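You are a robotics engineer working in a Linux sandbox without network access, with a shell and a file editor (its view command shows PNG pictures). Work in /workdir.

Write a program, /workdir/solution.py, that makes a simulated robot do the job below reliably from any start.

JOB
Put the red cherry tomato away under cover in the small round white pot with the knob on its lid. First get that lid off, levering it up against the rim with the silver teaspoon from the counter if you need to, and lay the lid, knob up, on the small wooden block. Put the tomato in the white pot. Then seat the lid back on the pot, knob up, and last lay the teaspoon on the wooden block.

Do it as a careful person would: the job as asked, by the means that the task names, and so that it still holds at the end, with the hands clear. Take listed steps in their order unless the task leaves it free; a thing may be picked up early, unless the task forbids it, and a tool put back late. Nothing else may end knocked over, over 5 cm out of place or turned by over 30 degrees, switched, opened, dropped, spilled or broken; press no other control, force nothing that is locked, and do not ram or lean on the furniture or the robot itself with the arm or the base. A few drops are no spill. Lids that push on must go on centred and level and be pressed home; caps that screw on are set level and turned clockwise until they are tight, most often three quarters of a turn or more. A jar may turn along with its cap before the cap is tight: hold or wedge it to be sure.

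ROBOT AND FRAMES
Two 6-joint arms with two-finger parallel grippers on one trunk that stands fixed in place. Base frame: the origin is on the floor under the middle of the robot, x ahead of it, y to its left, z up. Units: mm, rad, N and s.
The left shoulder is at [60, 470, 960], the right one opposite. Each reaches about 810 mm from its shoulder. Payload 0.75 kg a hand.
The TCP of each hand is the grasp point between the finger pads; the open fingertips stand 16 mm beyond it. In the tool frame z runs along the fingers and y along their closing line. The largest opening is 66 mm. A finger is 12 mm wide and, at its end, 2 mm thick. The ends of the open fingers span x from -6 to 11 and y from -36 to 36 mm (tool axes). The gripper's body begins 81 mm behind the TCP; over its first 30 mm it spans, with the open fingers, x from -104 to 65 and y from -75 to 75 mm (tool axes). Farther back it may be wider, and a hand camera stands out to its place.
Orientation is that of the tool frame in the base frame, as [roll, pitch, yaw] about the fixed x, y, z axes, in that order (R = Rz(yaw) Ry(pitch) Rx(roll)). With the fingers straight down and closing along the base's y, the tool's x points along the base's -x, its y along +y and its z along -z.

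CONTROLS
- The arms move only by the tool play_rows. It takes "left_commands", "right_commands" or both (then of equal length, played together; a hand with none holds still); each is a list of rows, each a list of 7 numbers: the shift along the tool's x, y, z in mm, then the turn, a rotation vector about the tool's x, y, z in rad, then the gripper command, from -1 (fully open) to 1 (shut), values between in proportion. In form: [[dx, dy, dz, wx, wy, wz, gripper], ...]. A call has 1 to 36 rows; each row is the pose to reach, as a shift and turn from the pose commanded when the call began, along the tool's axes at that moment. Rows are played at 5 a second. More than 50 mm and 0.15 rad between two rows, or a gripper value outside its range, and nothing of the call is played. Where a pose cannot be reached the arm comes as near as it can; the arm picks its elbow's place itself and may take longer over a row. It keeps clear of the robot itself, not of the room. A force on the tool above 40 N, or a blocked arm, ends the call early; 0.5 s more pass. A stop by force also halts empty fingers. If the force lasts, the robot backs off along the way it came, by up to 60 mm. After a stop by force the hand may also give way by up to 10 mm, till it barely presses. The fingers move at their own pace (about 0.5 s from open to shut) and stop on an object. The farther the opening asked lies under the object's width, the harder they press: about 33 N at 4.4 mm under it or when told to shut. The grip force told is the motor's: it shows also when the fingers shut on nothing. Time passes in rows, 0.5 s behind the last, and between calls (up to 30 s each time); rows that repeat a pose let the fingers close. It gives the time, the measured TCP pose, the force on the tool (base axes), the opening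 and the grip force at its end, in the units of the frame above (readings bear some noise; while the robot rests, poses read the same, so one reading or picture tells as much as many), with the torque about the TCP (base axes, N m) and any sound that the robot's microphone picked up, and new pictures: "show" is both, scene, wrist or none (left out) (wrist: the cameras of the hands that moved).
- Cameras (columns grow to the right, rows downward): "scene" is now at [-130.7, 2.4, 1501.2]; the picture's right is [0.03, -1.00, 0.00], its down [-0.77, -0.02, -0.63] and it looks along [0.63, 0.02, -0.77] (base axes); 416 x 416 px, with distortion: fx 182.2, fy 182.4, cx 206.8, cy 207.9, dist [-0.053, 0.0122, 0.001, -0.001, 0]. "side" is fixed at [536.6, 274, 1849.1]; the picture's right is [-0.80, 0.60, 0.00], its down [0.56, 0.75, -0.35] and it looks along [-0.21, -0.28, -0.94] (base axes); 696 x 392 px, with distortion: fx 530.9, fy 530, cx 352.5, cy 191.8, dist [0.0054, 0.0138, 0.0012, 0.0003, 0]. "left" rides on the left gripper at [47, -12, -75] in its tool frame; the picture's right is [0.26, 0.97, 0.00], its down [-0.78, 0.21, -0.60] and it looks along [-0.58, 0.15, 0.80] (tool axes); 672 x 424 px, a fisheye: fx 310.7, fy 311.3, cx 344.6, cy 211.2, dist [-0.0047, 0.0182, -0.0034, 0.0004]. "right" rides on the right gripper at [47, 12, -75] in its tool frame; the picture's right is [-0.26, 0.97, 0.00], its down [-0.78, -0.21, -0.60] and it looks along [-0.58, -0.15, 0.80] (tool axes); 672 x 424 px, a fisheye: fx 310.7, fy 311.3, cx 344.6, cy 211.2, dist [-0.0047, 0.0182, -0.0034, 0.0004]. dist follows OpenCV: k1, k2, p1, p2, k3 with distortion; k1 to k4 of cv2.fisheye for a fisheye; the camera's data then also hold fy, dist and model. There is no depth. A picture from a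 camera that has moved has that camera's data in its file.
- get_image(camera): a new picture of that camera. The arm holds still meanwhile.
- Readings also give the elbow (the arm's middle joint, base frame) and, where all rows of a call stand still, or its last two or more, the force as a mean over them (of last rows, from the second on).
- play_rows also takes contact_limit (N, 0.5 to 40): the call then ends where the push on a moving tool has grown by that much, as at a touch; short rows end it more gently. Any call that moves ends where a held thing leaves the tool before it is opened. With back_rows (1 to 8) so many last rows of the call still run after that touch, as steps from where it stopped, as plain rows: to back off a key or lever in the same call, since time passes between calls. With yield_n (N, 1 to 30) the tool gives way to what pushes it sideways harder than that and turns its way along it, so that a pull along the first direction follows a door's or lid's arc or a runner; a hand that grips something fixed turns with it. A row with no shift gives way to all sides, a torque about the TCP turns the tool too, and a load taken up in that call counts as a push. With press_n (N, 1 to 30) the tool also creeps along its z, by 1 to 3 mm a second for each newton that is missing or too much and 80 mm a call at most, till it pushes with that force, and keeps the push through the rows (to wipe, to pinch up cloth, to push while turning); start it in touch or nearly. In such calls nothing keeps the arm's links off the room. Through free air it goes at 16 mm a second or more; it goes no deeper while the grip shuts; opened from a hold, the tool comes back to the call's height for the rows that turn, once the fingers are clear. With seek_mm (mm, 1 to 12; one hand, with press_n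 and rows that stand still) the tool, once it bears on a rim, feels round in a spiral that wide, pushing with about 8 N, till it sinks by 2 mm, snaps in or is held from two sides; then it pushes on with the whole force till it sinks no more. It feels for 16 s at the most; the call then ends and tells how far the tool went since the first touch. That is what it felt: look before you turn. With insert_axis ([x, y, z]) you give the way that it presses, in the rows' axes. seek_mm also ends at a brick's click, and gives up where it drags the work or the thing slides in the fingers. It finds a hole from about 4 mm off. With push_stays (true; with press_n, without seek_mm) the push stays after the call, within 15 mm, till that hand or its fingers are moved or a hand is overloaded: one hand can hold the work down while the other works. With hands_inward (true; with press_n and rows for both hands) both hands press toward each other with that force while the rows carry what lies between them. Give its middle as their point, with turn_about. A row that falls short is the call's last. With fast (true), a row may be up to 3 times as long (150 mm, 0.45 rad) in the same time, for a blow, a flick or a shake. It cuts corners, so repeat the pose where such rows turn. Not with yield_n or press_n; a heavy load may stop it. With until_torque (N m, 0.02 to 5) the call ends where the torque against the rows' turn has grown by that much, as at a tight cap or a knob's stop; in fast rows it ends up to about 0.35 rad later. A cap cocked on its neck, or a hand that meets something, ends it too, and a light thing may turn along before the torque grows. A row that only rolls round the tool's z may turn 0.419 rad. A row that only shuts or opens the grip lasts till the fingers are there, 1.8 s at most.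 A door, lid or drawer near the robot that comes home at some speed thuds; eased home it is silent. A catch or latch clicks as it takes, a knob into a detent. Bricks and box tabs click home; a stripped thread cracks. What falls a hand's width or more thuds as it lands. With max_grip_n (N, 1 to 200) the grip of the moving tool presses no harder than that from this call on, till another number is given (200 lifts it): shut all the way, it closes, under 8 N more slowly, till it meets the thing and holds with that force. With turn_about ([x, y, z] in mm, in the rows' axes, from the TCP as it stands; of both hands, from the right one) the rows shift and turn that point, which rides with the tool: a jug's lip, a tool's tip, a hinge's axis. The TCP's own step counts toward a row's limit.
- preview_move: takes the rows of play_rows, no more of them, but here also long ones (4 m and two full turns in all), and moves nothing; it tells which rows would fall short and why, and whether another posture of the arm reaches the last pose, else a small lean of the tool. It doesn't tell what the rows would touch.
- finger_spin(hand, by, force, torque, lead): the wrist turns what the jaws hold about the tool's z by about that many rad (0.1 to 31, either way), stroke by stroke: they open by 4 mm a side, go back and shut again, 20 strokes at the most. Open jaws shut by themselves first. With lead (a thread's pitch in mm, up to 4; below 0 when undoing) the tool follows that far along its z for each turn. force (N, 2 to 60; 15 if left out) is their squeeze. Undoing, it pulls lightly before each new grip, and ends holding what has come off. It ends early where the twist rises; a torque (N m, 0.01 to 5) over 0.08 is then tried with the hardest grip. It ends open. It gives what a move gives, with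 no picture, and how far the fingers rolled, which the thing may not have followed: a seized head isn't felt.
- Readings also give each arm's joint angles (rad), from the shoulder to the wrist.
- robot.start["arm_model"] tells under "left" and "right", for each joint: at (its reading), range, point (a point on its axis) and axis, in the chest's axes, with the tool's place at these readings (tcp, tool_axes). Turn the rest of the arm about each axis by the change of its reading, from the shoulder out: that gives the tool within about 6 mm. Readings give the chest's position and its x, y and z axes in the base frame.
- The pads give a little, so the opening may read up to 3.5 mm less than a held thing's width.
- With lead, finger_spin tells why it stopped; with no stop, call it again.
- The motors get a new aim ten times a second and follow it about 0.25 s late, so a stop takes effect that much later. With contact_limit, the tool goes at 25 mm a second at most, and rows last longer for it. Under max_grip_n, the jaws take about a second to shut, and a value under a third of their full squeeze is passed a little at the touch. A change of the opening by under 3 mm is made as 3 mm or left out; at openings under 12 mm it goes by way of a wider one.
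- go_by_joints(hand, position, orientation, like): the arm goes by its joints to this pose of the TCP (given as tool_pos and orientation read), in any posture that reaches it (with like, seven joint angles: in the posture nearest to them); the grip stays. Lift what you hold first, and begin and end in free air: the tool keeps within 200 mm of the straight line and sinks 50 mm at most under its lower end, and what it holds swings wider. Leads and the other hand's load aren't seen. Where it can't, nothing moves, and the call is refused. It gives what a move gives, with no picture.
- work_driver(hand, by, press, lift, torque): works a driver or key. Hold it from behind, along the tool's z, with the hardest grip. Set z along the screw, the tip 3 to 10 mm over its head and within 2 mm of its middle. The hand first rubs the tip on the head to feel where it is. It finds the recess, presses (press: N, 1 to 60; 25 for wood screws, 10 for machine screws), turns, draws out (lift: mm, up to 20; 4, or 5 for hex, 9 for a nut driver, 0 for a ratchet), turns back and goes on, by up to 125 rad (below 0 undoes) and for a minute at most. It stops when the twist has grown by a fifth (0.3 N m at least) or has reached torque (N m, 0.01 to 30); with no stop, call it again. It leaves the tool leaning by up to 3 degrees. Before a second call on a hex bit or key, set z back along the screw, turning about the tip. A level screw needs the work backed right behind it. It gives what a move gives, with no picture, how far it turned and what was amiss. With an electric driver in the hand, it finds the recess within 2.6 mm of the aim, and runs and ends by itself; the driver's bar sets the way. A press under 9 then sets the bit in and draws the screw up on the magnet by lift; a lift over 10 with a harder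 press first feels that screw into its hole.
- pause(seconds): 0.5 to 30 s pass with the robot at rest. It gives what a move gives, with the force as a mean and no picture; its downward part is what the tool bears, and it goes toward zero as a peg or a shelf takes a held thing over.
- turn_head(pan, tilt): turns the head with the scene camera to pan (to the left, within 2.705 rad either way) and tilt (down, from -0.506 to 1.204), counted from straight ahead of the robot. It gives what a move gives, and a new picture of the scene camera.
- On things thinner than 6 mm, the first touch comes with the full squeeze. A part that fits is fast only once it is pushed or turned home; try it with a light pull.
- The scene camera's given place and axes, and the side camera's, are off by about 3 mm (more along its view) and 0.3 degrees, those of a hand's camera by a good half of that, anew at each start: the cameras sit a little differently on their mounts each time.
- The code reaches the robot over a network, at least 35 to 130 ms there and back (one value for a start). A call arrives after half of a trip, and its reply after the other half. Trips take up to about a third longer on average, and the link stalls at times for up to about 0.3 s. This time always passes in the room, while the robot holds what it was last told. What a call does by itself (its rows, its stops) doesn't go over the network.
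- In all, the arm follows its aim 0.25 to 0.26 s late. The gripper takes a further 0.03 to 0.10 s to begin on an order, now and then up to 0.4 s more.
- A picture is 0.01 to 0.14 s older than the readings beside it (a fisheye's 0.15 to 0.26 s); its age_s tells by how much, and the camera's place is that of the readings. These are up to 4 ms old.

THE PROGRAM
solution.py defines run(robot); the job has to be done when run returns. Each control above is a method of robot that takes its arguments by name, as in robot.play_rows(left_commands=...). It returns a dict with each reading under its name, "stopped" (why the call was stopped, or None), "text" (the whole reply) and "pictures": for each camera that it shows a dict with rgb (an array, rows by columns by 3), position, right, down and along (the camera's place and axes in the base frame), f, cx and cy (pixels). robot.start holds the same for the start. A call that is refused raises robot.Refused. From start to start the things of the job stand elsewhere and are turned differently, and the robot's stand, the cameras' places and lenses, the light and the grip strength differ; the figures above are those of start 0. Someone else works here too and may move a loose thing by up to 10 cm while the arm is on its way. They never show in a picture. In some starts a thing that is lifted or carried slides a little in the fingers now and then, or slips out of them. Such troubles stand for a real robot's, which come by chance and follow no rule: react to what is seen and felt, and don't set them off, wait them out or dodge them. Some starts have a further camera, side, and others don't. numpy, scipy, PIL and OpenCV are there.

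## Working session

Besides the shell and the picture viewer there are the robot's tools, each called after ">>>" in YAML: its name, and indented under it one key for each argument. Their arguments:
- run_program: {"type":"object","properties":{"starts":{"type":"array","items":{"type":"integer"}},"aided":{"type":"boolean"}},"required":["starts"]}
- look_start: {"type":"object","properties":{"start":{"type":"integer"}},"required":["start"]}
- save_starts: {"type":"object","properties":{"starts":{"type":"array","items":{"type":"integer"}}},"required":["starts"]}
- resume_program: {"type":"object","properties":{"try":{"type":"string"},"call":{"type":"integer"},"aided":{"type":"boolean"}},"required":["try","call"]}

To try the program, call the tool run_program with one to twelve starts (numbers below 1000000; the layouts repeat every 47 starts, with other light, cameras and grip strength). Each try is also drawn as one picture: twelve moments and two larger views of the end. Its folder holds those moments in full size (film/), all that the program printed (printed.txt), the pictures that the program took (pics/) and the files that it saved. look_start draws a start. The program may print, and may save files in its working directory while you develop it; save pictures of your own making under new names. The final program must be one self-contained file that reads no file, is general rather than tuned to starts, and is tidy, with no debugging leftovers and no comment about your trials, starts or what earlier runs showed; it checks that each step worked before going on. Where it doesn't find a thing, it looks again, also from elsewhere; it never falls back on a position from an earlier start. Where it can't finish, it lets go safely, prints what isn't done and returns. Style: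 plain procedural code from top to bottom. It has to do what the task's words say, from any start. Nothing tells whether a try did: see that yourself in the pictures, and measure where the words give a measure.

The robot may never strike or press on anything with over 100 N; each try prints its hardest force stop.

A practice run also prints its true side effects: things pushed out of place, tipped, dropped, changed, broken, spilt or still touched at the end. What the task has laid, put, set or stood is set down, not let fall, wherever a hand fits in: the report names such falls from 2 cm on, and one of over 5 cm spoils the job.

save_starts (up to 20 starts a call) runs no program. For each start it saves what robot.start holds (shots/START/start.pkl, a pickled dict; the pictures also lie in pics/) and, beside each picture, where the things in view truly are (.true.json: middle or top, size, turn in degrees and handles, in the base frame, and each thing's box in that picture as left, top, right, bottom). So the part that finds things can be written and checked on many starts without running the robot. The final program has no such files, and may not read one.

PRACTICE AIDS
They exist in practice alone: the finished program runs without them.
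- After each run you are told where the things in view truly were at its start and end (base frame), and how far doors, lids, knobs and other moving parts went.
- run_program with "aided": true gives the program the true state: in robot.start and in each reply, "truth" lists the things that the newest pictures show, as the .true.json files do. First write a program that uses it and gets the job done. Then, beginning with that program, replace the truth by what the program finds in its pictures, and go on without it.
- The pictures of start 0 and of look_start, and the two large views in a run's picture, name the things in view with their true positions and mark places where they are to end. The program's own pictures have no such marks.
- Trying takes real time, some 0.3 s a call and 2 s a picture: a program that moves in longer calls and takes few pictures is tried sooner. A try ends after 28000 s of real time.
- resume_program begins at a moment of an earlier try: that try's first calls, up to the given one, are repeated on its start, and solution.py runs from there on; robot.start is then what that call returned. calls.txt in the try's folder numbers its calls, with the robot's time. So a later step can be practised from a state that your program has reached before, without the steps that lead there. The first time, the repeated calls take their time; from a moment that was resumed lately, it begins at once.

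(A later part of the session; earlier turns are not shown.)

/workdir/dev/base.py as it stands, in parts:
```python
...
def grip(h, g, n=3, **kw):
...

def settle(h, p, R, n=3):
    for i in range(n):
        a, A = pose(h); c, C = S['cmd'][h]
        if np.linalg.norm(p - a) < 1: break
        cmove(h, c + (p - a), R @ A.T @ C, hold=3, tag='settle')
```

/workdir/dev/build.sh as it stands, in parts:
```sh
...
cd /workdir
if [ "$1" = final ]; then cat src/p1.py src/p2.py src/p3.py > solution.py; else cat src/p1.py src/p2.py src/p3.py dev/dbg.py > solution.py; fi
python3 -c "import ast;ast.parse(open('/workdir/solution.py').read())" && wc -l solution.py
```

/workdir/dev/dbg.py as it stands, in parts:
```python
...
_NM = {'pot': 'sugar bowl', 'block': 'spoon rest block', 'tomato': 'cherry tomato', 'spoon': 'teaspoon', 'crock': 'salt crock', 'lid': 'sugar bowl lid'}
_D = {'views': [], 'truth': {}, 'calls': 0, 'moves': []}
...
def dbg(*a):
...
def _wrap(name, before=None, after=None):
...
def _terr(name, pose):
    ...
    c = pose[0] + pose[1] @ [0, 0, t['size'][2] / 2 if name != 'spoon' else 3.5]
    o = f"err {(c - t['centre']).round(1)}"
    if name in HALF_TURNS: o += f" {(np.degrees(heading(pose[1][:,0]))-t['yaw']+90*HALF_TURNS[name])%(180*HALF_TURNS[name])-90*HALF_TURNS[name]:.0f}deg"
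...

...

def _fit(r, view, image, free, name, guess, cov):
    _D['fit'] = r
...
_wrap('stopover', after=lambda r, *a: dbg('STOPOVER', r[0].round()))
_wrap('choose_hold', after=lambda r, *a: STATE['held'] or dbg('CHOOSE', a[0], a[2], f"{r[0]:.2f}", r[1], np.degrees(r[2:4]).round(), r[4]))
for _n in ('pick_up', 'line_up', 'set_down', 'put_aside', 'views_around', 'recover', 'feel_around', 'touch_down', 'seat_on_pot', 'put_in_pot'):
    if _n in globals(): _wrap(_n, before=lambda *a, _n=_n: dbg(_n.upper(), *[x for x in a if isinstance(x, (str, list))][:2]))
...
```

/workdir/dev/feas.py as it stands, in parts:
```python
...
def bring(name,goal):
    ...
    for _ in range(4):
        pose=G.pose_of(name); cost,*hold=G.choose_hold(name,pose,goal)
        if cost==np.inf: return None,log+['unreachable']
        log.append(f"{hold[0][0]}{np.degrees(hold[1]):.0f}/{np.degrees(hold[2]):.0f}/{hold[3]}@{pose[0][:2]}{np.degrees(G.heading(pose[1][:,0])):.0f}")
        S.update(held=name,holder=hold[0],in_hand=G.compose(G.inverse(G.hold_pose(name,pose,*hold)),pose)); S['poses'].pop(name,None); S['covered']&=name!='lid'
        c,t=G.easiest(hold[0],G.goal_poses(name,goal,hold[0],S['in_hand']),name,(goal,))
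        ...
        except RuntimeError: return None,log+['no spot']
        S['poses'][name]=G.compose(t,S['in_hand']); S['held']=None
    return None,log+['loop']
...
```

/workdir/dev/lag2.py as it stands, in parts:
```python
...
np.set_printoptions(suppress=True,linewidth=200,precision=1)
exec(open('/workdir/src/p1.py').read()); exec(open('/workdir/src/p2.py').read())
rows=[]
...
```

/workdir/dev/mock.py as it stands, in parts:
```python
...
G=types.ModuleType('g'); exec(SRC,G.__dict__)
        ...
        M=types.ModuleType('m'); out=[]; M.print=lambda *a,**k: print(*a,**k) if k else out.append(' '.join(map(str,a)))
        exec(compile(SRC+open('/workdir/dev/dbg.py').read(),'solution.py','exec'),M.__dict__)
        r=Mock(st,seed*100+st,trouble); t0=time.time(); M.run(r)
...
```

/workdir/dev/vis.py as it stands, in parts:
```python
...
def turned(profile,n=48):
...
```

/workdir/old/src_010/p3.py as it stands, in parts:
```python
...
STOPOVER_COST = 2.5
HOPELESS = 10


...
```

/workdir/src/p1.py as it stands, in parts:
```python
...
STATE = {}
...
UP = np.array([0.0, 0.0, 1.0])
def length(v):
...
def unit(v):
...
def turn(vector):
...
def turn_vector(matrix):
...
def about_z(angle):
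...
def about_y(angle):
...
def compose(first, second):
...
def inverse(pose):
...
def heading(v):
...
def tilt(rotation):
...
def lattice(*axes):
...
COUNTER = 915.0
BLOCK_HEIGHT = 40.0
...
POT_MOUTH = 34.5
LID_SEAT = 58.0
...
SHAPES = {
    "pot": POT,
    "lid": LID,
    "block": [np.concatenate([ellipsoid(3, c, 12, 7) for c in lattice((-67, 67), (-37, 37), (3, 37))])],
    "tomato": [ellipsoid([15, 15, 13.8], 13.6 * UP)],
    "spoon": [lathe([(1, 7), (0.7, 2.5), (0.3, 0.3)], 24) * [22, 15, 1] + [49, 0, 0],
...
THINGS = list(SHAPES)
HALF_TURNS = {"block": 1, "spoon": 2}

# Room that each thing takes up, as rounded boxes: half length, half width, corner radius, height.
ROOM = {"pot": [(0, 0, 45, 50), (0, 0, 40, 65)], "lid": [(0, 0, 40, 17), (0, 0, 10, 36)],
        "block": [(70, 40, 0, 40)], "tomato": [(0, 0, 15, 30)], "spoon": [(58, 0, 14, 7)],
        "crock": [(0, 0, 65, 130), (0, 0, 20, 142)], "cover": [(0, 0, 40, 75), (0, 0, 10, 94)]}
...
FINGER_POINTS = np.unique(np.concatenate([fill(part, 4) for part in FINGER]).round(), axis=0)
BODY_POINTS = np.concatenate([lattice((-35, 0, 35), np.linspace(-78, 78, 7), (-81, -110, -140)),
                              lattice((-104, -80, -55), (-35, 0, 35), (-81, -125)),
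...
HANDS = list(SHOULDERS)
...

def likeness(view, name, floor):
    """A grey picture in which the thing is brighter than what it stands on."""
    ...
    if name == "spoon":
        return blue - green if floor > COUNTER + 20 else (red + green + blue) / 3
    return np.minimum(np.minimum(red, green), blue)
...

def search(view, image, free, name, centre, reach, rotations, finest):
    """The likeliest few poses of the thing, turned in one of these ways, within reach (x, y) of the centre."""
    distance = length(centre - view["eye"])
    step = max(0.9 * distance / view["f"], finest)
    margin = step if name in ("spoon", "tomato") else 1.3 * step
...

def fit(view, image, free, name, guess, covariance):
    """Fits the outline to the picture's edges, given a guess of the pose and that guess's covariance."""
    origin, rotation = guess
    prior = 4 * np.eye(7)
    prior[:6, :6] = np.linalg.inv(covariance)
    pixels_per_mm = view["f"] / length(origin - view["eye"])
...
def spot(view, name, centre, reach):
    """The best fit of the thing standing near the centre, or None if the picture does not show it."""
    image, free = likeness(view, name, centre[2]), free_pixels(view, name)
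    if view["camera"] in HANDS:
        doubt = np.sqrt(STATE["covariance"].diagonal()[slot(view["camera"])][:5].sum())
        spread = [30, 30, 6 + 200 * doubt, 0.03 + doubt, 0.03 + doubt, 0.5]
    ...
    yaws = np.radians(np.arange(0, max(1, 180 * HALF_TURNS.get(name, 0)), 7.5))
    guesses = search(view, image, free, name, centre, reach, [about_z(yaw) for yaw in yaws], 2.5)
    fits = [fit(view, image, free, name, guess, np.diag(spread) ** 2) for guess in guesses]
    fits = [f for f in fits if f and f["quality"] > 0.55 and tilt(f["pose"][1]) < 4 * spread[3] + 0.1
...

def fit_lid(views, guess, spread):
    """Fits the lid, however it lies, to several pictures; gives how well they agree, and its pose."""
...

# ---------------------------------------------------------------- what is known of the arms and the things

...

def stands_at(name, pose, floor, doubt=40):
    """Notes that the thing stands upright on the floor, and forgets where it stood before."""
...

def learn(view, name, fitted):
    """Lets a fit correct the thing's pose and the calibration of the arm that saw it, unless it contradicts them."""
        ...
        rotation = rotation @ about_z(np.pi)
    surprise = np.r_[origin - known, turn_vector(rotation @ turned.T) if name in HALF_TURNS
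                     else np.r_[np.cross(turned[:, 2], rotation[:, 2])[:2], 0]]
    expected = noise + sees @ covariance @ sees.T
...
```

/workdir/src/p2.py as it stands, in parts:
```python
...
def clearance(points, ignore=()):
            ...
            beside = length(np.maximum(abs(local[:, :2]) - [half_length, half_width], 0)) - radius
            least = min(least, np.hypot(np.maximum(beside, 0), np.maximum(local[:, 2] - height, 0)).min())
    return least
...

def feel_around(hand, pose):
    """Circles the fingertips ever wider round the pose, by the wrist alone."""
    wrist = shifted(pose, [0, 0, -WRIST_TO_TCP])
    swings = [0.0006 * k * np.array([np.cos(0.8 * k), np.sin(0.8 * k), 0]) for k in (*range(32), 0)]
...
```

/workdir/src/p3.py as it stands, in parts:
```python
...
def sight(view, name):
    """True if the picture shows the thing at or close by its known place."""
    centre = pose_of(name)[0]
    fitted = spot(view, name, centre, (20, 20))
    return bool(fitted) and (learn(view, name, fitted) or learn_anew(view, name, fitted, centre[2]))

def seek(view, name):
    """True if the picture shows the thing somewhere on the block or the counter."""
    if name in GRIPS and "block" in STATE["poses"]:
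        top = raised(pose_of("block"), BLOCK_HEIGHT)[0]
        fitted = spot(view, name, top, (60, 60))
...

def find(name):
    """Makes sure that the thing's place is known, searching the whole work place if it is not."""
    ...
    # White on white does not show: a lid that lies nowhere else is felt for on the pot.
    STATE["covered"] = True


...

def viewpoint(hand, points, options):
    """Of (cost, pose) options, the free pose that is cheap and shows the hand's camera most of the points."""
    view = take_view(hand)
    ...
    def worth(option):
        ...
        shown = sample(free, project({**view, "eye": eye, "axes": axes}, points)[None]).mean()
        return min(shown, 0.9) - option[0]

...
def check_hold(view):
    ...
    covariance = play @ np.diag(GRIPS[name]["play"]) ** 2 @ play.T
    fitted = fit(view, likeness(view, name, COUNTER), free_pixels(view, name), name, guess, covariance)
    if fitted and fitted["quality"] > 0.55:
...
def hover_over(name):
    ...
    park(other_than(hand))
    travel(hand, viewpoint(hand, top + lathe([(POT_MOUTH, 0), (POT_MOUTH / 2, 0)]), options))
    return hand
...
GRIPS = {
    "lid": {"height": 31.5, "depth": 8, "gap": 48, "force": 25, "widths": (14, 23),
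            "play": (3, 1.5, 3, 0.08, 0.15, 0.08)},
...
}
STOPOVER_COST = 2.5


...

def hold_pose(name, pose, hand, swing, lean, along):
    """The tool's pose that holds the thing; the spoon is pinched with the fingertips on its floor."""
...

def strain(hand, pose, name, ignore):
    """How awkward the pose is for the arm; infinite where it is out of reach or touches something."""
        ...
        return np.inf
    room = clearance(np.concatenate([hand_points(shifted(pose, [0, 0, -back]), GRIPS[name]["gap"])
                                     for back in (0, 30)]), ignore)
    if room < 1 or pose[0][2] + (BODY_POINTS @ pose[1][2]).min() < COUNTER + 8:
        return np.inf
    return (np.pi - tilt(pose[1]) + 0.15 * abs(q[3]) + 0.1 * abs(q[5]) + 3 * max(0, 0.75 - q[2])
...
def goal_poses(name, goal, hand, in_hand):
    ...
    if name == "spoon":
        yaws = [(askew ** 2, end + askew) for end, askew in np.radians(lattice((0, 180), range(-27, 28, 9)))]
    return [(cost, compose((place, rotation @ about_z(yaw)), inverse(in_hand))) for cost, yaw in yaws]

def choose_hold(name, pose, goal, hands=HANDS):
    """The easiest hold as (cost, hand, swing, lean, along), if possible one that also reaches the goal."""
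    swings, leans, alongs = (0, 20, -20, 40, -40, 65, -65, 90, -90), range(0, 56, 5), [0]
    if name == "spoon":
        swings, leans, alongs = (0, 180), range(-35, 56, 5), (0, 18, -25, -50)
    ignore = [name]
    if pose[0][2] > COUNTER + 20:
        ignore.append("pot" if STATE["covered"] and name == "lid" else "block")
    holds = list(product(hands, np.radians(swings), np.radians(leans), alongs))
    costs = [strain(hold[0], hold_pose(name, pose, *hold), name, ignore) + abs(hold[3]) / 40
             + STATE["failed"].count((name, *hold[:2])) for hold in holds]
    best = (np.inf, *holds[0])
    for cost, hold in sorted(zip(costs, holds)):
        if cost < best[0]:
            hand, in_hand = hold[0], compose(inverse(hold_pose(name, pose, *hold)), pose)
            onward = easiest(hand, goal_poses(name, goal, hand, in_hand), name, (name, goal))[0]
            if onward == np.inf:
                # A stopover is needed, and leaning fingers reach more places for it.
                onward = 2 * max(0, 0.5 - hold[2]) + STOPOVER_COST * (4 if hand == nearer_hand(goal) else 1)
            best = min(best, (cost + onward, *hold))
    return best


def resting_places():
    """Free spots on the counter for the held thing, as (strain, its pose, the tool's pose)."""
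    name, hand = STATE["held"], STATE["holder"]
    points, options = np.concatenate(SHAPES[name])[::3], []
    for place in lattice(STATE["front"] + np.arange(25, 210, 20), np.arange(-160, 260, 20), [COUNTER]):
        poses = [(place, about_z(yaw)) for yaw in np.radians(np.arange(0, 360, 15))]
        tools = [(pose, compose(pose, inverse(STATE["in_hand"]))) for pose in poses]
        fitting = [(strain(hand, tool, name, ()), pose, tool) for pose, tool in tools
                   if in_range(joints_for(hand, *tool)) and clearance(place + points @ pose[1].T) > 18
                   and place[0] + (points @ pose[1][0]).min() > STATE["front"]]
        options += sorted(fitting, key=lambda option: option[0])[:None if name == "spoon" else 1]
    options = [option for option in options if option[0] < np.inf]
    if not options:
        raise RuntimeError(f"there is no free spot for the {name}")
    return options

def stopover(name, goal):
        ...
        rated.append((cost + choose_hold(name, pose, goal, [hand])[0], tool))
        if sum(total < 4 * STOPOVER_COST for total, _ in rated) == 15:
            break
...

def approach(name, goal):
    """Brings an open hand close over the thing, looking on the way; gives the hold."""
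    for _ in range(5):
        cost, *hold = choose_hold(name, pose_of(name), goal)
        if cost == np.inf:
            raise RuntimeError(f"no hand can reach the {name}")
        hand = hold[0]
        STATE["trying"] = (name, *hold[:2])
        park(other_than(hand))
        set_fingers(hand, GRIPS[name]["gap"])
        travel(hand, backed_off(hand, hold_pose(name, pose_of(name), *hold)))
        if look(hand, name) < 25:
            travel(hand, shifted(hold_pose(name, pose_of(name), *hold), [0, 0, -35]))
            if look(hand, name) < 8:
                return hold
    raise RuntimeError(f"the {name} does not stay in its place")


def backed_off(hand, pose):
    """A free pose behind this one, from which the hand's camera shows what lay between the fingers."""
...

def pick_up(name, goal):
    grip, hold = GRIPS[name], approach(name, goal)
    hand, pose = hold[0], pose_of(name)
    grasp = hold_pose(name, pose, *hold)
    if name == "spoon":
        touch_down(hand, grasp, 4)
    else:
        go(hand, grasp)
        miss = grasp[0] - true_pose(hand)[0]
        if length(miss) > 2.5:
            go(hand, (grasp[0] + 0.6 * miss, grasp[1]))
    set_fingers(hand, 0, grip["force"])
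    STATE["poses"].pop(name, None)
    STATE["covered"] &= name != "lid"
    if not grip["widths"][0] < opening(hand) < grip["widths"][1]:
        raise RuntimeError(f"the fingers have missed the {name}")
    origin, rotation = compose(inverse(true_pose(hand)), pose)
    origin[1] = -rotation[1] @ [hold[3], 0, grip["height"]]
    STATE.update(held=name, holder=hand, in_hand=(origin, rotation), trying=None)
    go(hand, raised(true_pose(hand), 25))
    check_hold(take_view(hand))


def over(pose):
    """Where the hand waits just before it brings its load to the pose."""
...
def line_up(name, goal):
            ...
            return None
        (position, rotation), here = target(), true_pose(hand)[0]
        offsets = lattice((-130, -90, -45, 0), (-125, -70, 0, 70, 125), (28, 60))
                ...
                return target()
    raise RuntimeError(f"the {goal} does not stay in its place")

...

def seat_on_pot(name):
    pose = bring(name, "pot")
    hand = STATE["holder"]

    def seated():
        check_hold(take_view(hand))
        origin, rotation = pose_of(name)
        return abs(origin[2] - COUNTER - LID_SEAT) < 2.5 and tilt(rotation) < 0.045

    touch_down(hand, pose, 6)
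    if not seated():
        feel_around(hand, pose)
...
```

```bash
cd /workdir; python3 - <<'E'
import re
p='src/p1.py'; s=open(p).read()
def rep(a,b,n=1):
    global s
    assert s.count(a)>=1,a
    s=s.replace(a,b)
rep('def likeness(view, name, floor):','def likeness(view, name, height):')
rep('return blue - green if floor > COUNTER + 20 else (red + green + blue) / 3','return blue - green if height > COUNTER + 20 and STATE["held"] != name else (red + green + blue) / 3')
rep('def search(view, image, free, name, centre, reach, rotations, finest):','def search(view, name, centre, reach, rotations, finest):')
rep('''    distance = length(centre - view["eye"])
    step = max(0.9''','''    image, free = likeness(view, name, centre[2]), free_pixels(view, name)
    distance = length(centre - view["eye"])
    step = max(0.9''')
rep('def fit(view, image, free, name, guess, covariance):','def fit(view, name, guess, covariance):')
rep('''    origin, rotation = guess
    prior''','''    origin, rotation = guess
    image, free = likeness(view, name, origin[2]), free_pixels(view, name)
    prior''')
rep('''    image, free = likeness(view, name, centre[2]), free_pixels(view, name)
    if view["camera"] in HANDS:''','''    if view["camera"] in HANDS:''')
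rep('search(view, image, free, name, centre, reach, [about_z','search(view, name, centre, reach, [about_z')
rep('fit(view, image, free, name, guess, np.diag','fit(view, name, guess, np.diag')
old=s[s.index('def fit_lid('):s.index('# ---------------------------------------------------------------- what is known of the arms')]
rep(old,'''def fit_all(views, name, guess):
    """Fits the thing, however it lies, to several pictures; gives how well they agree, and its pose."""
    pose, covariance = guess, np.diag([20, 20, 20, 0.3, 0.3, 0.3]) ** 2
    agreement = []
    for view in views * 2:
        fitted = fit(view, name, pose, covariance + np.diag([1.5] * 3 + [0.01] * 3) ** 2)
        agreement.append(min(1, 2 * fitted["share"]) * (fitted["quality"] - 0.4) if fitted else 0)
        if fitted and fitted["quality"] > 0.5:
            pose, covariance = fitted["pose"], fitted["covariance"]
    return sum(agreement[len(views):]), pose


def spot_fallen(views, name, centre):
    """The best fit of the thing to several pictures, whichever way it has fallen near the centre."""
    rotations = [about_z(yaw) @ about_y(tip) for yaw, tip in np.radians(FALLEN[name])]
    fits = [fit_all(views[i:] + views[:i], name, guess) for i, view in enumerate(views)
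            for guess in search(view, name, centre, (200, 280), rotations, 5)]
    return max(fits, key=lambda fitted: fitted[0], default=(0, None))


''')
rep('''HALF_TURNS = {"block": 1, "spoon": 2}
''','''HALF_TURNS = {"block": 1, "spoon": 2}

# Ways in which a thing may lie after a fall, as heading and tilt in degrees.
FALLEN = {"lid": [(0, 0), *product(range(0, 360, 24), (25, 50, 75, 100, 138))]}
''')
old=s[s.index('def stands_at('):s.index('def learn(')]
rep(old,'''def lies_at(name, pose, spread):
    """Notes the thing's pose, and forgets where it was before."""
    STATE["poses"][name] = pose
    covariance, place = STATE["covariance"], slot(name)
    covariance[place, :] = covariance[:, place] = 0
    covariance[place, place] = np.diag(spread) ** 2


def stands_at(name, pose, floor, doubt=40):
    rocking = 0.05 if name == "tomato" else 0.006
    lies_at(name, (np.r_[pose[0][:2], floor], about_z(heading(pose[1][:, 0]))),
            [doubt, doubt, 0.4, rocking, rocking, 0.5])


def askew(name, pose):
    """True if the thing rests neither level on the counter or the block, nor in its seat on the pot."""
    return name in FALLEN and (tilt(pose[1]) > 0.1 or min(abs(pose[0][2] - COUNTER - [0, BLOCK_HEIGHT])) > 6
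                               and not (name == "lid" and STATE["covered"]))


''')
rep('np.r_[np.cross(turned[:, 2], rotation[:, 2])[:2], 0]]','np.cross(turned[:, 2], rotation[:, 2])]')
rep('''    surprise = np.r_[origin - known, turn_vector(rotation @ turned.T) if name in HALF_TURNS
                     else np.cross(turned[:, 2], rotation[:, 2])]''','''    twist = turn_vector(rotation @ turned.T) if name in HALF_TURNS else np.cross(turned[:, 2], rotation[:, 2])
    surprise = np.r_[origin - known, twist]''')
open(p,'w').write(s)

p='src/p2.py'; s=open(p).read()
rep('''            least = min(least, np.hypot(np.maximum(beside, 0), np.maximum(local[:, 2] - height, 0)).min())''','''            beyond = abs(local[:, 2] - height / 2) - height / 2
            least = min(least, np.hypot(np.maximum(beside, 0), np.maximum(beyond, 0)).min())''')
s=s[:s.index('\n\ndef feel_around')]
open(p,'w').write(s)

p='src/p3.py'; s=open(p).read()
rep('''    centre = pose_of(name)[0]
    fitted = spot(view, name, centre, (20, 20))
''','''    if askew(name, pose_of(name)):
        fitted = fit(view, name, pose_of(name), np.diag([8, 8, 8, 0.1, 0.1, 0.1]) ** 2)
        return bool(fitted) and fitted["quality"] > 0.55 and learn(view, name, fitted)
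    centre = pose_of(name)[0]
    fitted = spot(view, name, centre, (20, 20))
''')
rep('''    if name in GRIPS and "block" in STATE["poses"]:
''','''    if name in STATE["poses"] and askew(name, pose_of(name)):
        return False
    if name in GRIPS and "block" in STATE["poses"]:
''')
old=s[s.index('def find(name):'):s.index('def viewpoint(')]
rep(old,'''def find_fallen(name):
    """True if the pictures from all viewpoints agree on how the thing lies."""
    views = []
    for view in views_around():
        survey(view, [])
        views.append(view)
    for view in views:
        calibrate(view)
    agreement, pose = spot_fallen(views, name, (pose_of("pot")[0] + pose_of("block")[0]) / 2)
    if agreement < 0.7:
        return False
    if askew(name, pose):
        lies_at(name, pose, [4, 4, 4, 0.05, 0.05, 0.05])
    else:
        stands_at(name, pose, COUNTER + BLOCK_HEIGHT * (pose[0][2] > COUNTER + 20))
    return True


def find(name):
    """Makes sure that the thing's place is known, searching the whole work place if it is not."""
    if name in STATE["poses"] or name == STATE["held"] or name == "lid" and STATE["covered"]:
        return
    if name == "lid":
        # White on white does not show: a lid that lies nowhere else is felt for on the pot.
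        STATE["covered"] = not find_fallen(name)
    elif not any(name in survey(view, [name]) for view in views_around()):
        raise RuntimeError(f"cannot find the {name}")


def look(hand, name):
    """Updates all that the hand's camera shows; gives how far the named thing is from where it was."""
    name = "pot" if name == "lid" and STATE["covered"] else name
    before = pose_of(name)
    view = take_view(hand)
    if STATE["held"]:
        check_hold(view)
    if name not in survey(view, [name]) and share_in_view(view, name) > 0.4:
        if name == "lid" or name not in survey(take_view("scene"), [name]):
            del STATE["poses"][name]
            raise RuntimeError(f"the {name} is not where it was")
    after = pose_of(name)
    return length(after[0] - before[0]) + (50 * length(after[1][:, 0] - before[1][:, 0]) if name in HALF_TURNS else 0)


''')
rep('''def viewpoint(hand, points, options):
    """Of (cost, pose) options, the free pose that is cheap and shows the hand's camera most of the points."""''','''def viewpoint(hand, points, share, options):
    """Of (cost, pose) options, the free pose that is cheap and shows the hand's camera this share of the points."""''')
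rep('return min(shown, 0.9) - option[0]','return min(shown, share) - option[0]')
rep('(POT_MOUTH / 2, 0)]), options))','(POT_MOUTH / 2, 0)]), 0.9, options))')
rep('fitted = fit(view, likeness(view, name, COUNTER), free_pixels(view, name), name, guess, covariance)','fitted = fit(view, name, guess, covariance)')
rep('"widths": (14, 23)','"widths": (7, 23)')
old=s[s.index('def hold_pose('):s.index('def strain(')]
rep(old,'''def holds_of(name, pose):
    """Ways to hold the thing, as (cost, the tool's pose in the frame that frame_of gives)."""
    def pinch(point, rotation):
        position = point - rotation @ pad_point(name)
        if name == "spoon":
            position[2] = -(FINGER_POINTS @ rotation[2]).min()
        return position, rotation

    if name == "spoon":
        return [(abs(along) / 40, pinch(along * np.eye(3)[0], pointing(swing, lean))) for along in (0, 18, -25, -50)
                for swing, lean in np.radians(lattice((0, 180), range(-35, 56, 5)))]
    middle = GRIPS[name]["height"] * UP
    if not askew(name, pose):
        return [(0, pinch(middle, pointing(swing, lean)))
                for swing, lean in np.radians(lattice((0, 20, -20, 40, -40, 65, -65, 90, -90), range(0, 56, 5)))]
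    by_knob = [(lean / 3, pinch(middle, pointing(swing, lean)))
               for swing, lean in np.radians(lattice(range(0, 360, 15), range(0, 91, 10)))]
    by_rim = [(lean / 3, pinch(about_z(swing) @ [-28, 0, 7], pointing(swing, lean) @ about_z(roll)))
              for swing, lean, roll in np.radians(lattice(range(0, 360, 15), (110, 125), (-90, 90)))]
    return by_knob + by_rim


def frame_of(name, pose, hand):
    """The thing's pose; a round thing is turned about its axis so that x points away from the shoulder."""
    if name == "spoon":
        return pose
    axis = pose[1][:, 2] if askew(name, pose) else UP
    return pose[0], turn(np.arccos(axis[2]) * unit(np.cross(UP, axis))) @ about_z(outward(hand, pose[0]))


def hold_pose(name, hand, hold):
    return compose(frame_of(name, pose_of(name), hand), hold)


''')
rep('''    room = clearance(np.concatenate([hand_points(shifted(pose, [0, 0, -back]), GRIPS[name]["gap"])
                                     for back in (0, 30)]), ignore)
    if room < 1 or pose[0][2] + (BODY_POINTS @ pose[1][2]).min() < COUNTER + 8:
''','''    points = np.concatenate([hand_points(shifted(pose, [0, 0, -back]), GRIPS[name]["gap"]) for back in (0, 30)])
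    room = clearance(points, ignore)
    if room < 1 or points[:, 2].min() < COUNTER - 2 or pose[0][2] + (BODY_POINTS @ pose[1][2]).min() < COUNTER + 8:
''')
rep('(askew ** 2, end + askew) for end, askew in','(off ** 2, end + off) for end, off in')
old=s[s.index('def choose_hold('):s.index('    options = [option for option in options if option[0] < np.inf]')]
rep(old,'''def choose_hold(name, pose, goal, hands=HANDS):
    """The easiest hold as (cost, hand, hold), if possible one that also reaches the goal."""
    ignore, options = [name], []
    if name == "lid" and STATE["covered"] or name != "lid" and pose[0][2] > COUNTER + 30:
        ignore.append("pot" if name == "lid" else "block")
    for hand, (cost, hold) in product(hands, holds_of(name, pose)):
        tool = compose(frame_of(name, pose, hand), hold)
        failures = sum(failed[:2] == (name, hand) and np.sum(failed[2] * hold[1]) > 2.75 for failed in STATE["failed"])
        options.append((cost + failures + strain(hand, tool, name, ignore), hand, hold))
    best = (np.inf, None, None)
    for cost, hand, hold in sorted(options, key=lambda option: option[0]):
        if cost < best[0]:
            onward = easiest(hand, goal_poses(name, goal, hand, inverse(hold)), name, (name, goal))[0]
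            if onward == np.inf:
                # A stopover is needed, and leaning fingers reach more places for it.
                onward = 2 * max(0, tilt(hold[1]) - 2.65) + STOPOVER_COST * (1 + (hand == nearer_hand(goal)) / 2)
            best = min(best, (cost + onward, hand, hold), key=lambda option: option[0])
    return best


def resting_places():
    """Free spots on the counter for the held thing, as (strain, its pose, the tool's pose).

    A thing that is held from too far aside to be set level is set on its far edge, and sinks from there.
    """
    name, hand = STATE["held"], STATE["holder"]
    fingers = STATE["in_hand"][1][2]
    tipped = about_y(max(0, np.arccos(-fingers[2]) - 1)) @ about_z(-heading(fingers))
    points, options = np.concatenate(SHAPES[name])[::3], []
    for place in lattice(STATE["front"] + np.arange(25, 210, 20), np.arange(-160, 260, 20), [COUNTER]):
        fitting = []
        for yaw in np.radians(np.arange(0, 360, 15)):
            pose, foot = resting(name, place, about_z(yaw) @ tipped), place + points @ about_z(yaw - heading(fingers)).T
            tool = compose(pose, inverse(STATE["in_hand"]))
            if in_range(joints_for(hand, *tool)) and foot[:, 0].min() > STATE["front"] and clearance(foot) > 18:
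                fitting.append((strain(hand, tool, name, ()), pose, tool))
        options += sorted(fitting, key=lambda option: option[0])[:None if name == "spoon" else 1]
''')
open(p,'w').write(s)
E
grep -n "def stopover" -A75 src/p3.py | grep -n "hold" | head -30
```

```text
2:314-    """The tool's pose that rests the held thing on a free spot from where a new hold reaches the goal."""
5:317-        rated.append((cost + choose_hold(name, pose, goal, [hand])[0], tool))
14:326-    """Brings an open hand close over the thing, looking on the way; gives the hold."""
16:328-        cost, *hold = choose_hold(name, pose_of(name), goal)
19:331-        hand = hold[0]
20:332-        STATE["trying"] = (name, *hold[:2])
23:335-        travel(hand, backed_off(hand, hold_pose(name, pose_of(name), *hold)))
25:337-            travel(hand, shifted(hold_pose(name, pose_of(name), *hold), [0, 0, -35]))
27:339-                return hold
38:350-    grip, hold = GRIPS[name], approach(name, goal)
39:351-    hand, pose = hold[0], pose_of(name)
40:352-    grasp = hold_pose(name, pose, *hold)
54:366-    origin[1] = -rotation[1] @ [hold[3], 0, grip["height"]]
55:367-    STATE.update(held=name, holder=hand, in_hand=(origin, rotation), trying=None)
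57:369-    check_hold(take_view(hand))
67:379-    hand = STATE["holder"]
```

```bash
cd /workdir; python3 - <<'E'
p='src/p3.py'; s=open(p).read()
def rep(a,b):
    global s
    assert s.count(a)>=1,a
    s=s.replace(a,b)
rep('''                onward = 2 * max(0, tilt(hold[1]) - 2.65) + STOPOVER_COST * (1 + (hand == nearer_hand(goal)) / 2)
''','''                hopeless = hand == nearer_hand(goal) and not askew(name, pose)
                onward = 2 * max(0, tilt(hold[1]) - 2.65) + (HOPELESS if hopeless else 2.5)
''')
rep('STOPOVER_COST = 2.5\n','HOPELESS = 10\n')
rep('total < 4 * STOPOVER_COST for','total < HOPELESS for')
old=s[s.index('def approach('):s.index('def backed_off(')]
rep(old,'''def approach(name, goal):
    """Brings an open hand close to the thing, looking on the way; gives the hand and its pose for the grip."""
    for _ in range(5):
        cost, hand, hold = choose_hold(name, pose_of(name), goal)
        if cost == np.inf:
            raise RuntimeError(f"no hand can reach the {name}")
        STATE["trying"] = (name, hand, hold[1])
        park(other_than(hand))
        set_fingers(hand, GRIPS[name]["gap"])
        travel(hand, backed_off(hand, hold_pose(name, hand, hold)))
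        if look(hand, name) < 25:
            travel(hand, shifted(hold_pose(name, hand, hold), [0, 0, -35]))
            if look(hand, name) < 8:
                return hand, hold_pose(name, hand, hold)
    raise RuntimeError(f"the {name} does not stay in its place")


''')
old=s[s.index('def pick_up('):s.index('def over(')]
rep(old,'''def pick_up(name, goal):
    grip, (hand, grasp) = GRIPS[name], approach(name, goal)
    pose = frame_of(name, pose_of(name), hand)
    if name == "spoon":
        touch_down(hand, grasp, 4)
    else:
        settle(hand, grasp, 2.5)
    set_fingers(hand, 0, grip["force"])
    STATE["poses"].pop(name, None)
    STATE["covered"] &= name != "lid"
    if not grip["widths"][0] < opening(hand) < grip["widths"][1]:
        raise RuntimeError(f"the fingers have missed the {name}")
    back = inverse(true_pose(hand))
    centring = compose(back, shifted(grasp, pad_point(name)))[0] * [0, 1, 0]
    origin, rotation = compose(back, pose)
    STATE.update(held=name, holder=hand, in_hand=(origin - centring, rotation), trying=None)
    go(hand, raised(true_pose(hand), 25))
    check_hold(take_view(hand))


''')
old=s[s.index('        (position, rotation), here = target()'):s.index('    raise RuntimeError(f"the {goal} does not stay')]
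rep(old,'''        (position, rotation), here = over(target()), true_pose(hand)[0]
        offsets = lattice((-130, -100, -70, 0, 70), (-125, -70, -35, 0, 35, 70, 125), (0, 15, 40))
        spots = position + offsets @ about_z(heading(-rotation[:, 0])).T
        # The load stays low, on a short way, and well back from the counter's edge.
        detours = (length(spots - here) + length(spots - position) + 3 * offsets[:, 2]
                   + 8 * np.maximum(0, STATE["front"] + 80 - spots[:, 0]))
        options = [(detour / 600, (position, rotation)) for detour, position in zip(detours, spots)]
        travel(hand, viewpoint(hand, points_of(goal), 0.8 if (name, goal) == ("lid", "pot") else 0.4, options))
        if look(hand, goal) < 30 and target() is not None:
            travel(hand, over(target()))
            if look(hand, goal) < 8:
                return target()
''')
old=s[s.index('def seat_on_pot('):s.index('    STATE["covered"] = True\n    may_have_shifted')]
rep(old,'''def seat_on_pot(name):
    pose = bring(name, "pot")
    hand = STATE["holder"]
    aim = settle(hand, raised(pose, 13), 1)
    go(hand, raised(aim, -19))
    check_hold(take_view(hand))
    origin, rotation = pose_of(name)
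    if abs(origin[2] - COUNTER - LID_SEAT) > 2.5 or tilt(rotation) > 0.045:
        may_have_shifted("pot")
        raise RuntimeError("the lid has not gone into the pot's mouth")
''')
open(p,'w').write(s)
p='src/p2.py'; s=open(p).read()
s+='''

def settle(hand, pose, tolerance):
    """Goes to the pose, and makes up for the soft arm's miss if that is too large; gives the last aim."""
    go(hand, pose)
    miss = pose[0] - true_pose(hand)[0]
    if length(miss) > tolerance:
        pose = pose[0] + 0.6 * miss, pose[1]
        go(hand, pose)
    return pose
'''
s=s.replace('\n\n\n\ndef settle','\n\n\ndef settle')
open(p,'w').write(s)
p='dev/dbg.py'; s=open(p).read()
rep('def _fit(r, view, image, free, name, guess, cov):','def _fit(r, view, name, guess, cov):')
old=s[s.index("_wrap('choose_hold'"):s.index("for _n in ('pick_up'")]
rep(old,'''def _choose(r, name, pose, goal, hands=None):
    if hands or r[1] is None: return
    t = compose(frame_of(name, pose, r[1]), r[2])
    dbg('CHOOSE', name, goal, f"{r[0]:.2f}", r[1], f"lean {180-np.degrees(tilt(r[2][1])):.0f} world {180-np.degrees(tilt(t[1])):.0f} pad", shifted(r[2], pad_point(name))[0].round(), 'q', joints_for(r[1], *t).round(2))
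_wrap('choose_hold', after=_choose)
_wrap('spot_fallen', after=lambda r, v, name, c: dbg('FALLEN', name, f"{r[0]:.2f}", r[1] and (r[1][0].round(), round(np.degrees(tilt(r[1][1]))), _terr(name, r[1]), _D['truth'][_NM[name]].get('tilt'))))
''')
rep("    o = f\"err {(c - t['centre']).round(1)}\"","    o = f\"err {(c - t['centre']).round(1)}\" + (f\" tt{t['tilt']}\" if t.get('tilt') else '')")
open(p,'w').write(s)
p='dev/feas.py'; s=open(p).read()
rep("cost,*hold=G.choose_hold(name,pose,goal)","cost,*hold=G.choose_hold(name,pose,goal)")
rep("{np.degrees(hold[1]):.0f}/{np.degrees(hold[2]):.0f}/{hold[3]}@","{180-np.degrees(G.tilt(hold[1][1])):.0f}@")
rep("G.compose(G.inverse(G.hold_pose(name,pose,*hold)),pose)","G.inverse(hold[1])")
rep("S['poses'][name]=G.compose(t,S['in_hand']); S['held']=None","p=G.compose(t,S['in_hand']); S['poses'][name]=(np.r_[p[0][:2],915.],G.about_z(G.heading(p[1][:,0]))); S['held']=None")
open(p,'w').write(s)
E
tail -22 src/p2.py | head -12; (timeout 400 python3 dev/mock.py 0:12 4 0.7 > /tmp/a.txt 2>&1 & timeout 400 python3 dev/feas.py 100 200 > /tmp/b.txt 2>&1; wait); cut -c1-400 /tmp/a.txt; echo; cut -c1-200 /tmp/b.txt
```

```text
            travel(hand, pose)
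        anchor(hand, *pose)


def set_fingers(hand, gap, force=25):
    STATE["grips"][hand] = float(np.clip(1 - gap / 33, -1, 1))
    send(hand, [STATE["aims"][hand]] * (4 if gap else 8), max_grip_n=force)


def touch_down(hand, pose, beyond):
    """Lowers the hand to the pose and aims on below it, so that the soft arm rests there lightly."""
    go(hand, raised(pose, 12), raised(pose, -beyond))

0 FAIL {'lid': 955.0, 'tomato': 923.0, 'spoon': 915.0} 125s real 13 ['slip tomato 80->923']  ["'NoneType' object is not subscriptable", 'BUG Error TypeError("\'NoneType\' object is not subscriptable")', "'NoneType' object is not subscriptable", 'BUG Error TypeError("\'NoneType\' object is not subscriptable")', "'NoneType' object is not subscriptable", 'BUG Error TypeError("\'NoneType\' object is n

1 FAIL {'lid': 973.0, 'tomato': 923.0, 'spoon': 915.0} 194s real 33 ['slip spoon 20->915']  ["'NoneType' object is not subscriptable", 'BUG Error TypeError("\'NoneType\' object is not subscriptable")', "'NoneType' object is not subscriptable", 'BUG Error TypeError("\'NoneType\' object is not subscriptable")', "'NoneType' object is not subscriptable", 'BUG Error TypeError("\'NoneType\' object is no
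2 
3 FAIL {'lid': 915.0, 'tomato': 915.0, 'spoon': 915.0} 102s real 51 ['slip lid 84->915']  ["'NoneType' object is not subscriptable", 'BUG Error TypeError("\'NoneType\' object is not subscriptable")', "'NoneType' object is not subscriptable", 'BUG Error TypeError("\'NoneType\' object is not subscriptable")', "'NoneType' object is not subscriptable", 'BUG Error TypeError("\'NoneType\' object is not 

4 FAIL {'lid': 955.0, 'tomato': 923.0, 'spoon': 915.0} 129s real 15 ['slip tomato 63->923']  ["'NoneType' object is not subscriptable", 'BUG Error TypeError("\'NoneType\' object is not subscriptable")', "'NoneType' object is not subscriptable", 'BUG Error TypeError("\'NoneType\' object is not subscriptable")', "'NoneType' object is not subscriptable", 'BUG Error TypeError("\'NoneType\' object is n
5 6 7 
8 FAIL {'lid': 955.0, 'tomato': 923.0, 'spoon': 915.0} 115s real 11 ['slip tomato 70->923']  ["'NoneType' object is not subscriptable", 'BUG Error TypeError("\'NoneType\' object is not subscriptable")', "'NoneType' object is not subscriptable", 'BUG Error TypeError("\'NoneType\' object is not subscriptable")', "'NoneType' object is not subscriptable", 'BUG Error TypeError("\'NoneType\' object is n
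9 10 
11 FAIL {'lid': 955.0, 'tomato': 915.0, 'spoon': 915.0} 105s real 44 ['slip lid 11->955']  ["'NoneType' object is not subscriptable", 'BUG Error TypeError("\'NoneType\' object is not subscriptable")', "'NoneType' object is not subscriptable", 'BUG Error TypeError("\'NoneType\' object is not subscriptable")', "'NoneType' object is not subscriptable", 'BUG Error TypeError("\'NoneType\' object is not

191 spoon block pot [570.   8.] block [541. 198.] front 474 ['r30@[496. -92.]-78', 'r30@[ 519. -160.]-60', 'r30@[ 519. -160.]-60'] loop
{('tomato', 2): 12, ('spoon', 2): 36} worst time 7.4
```

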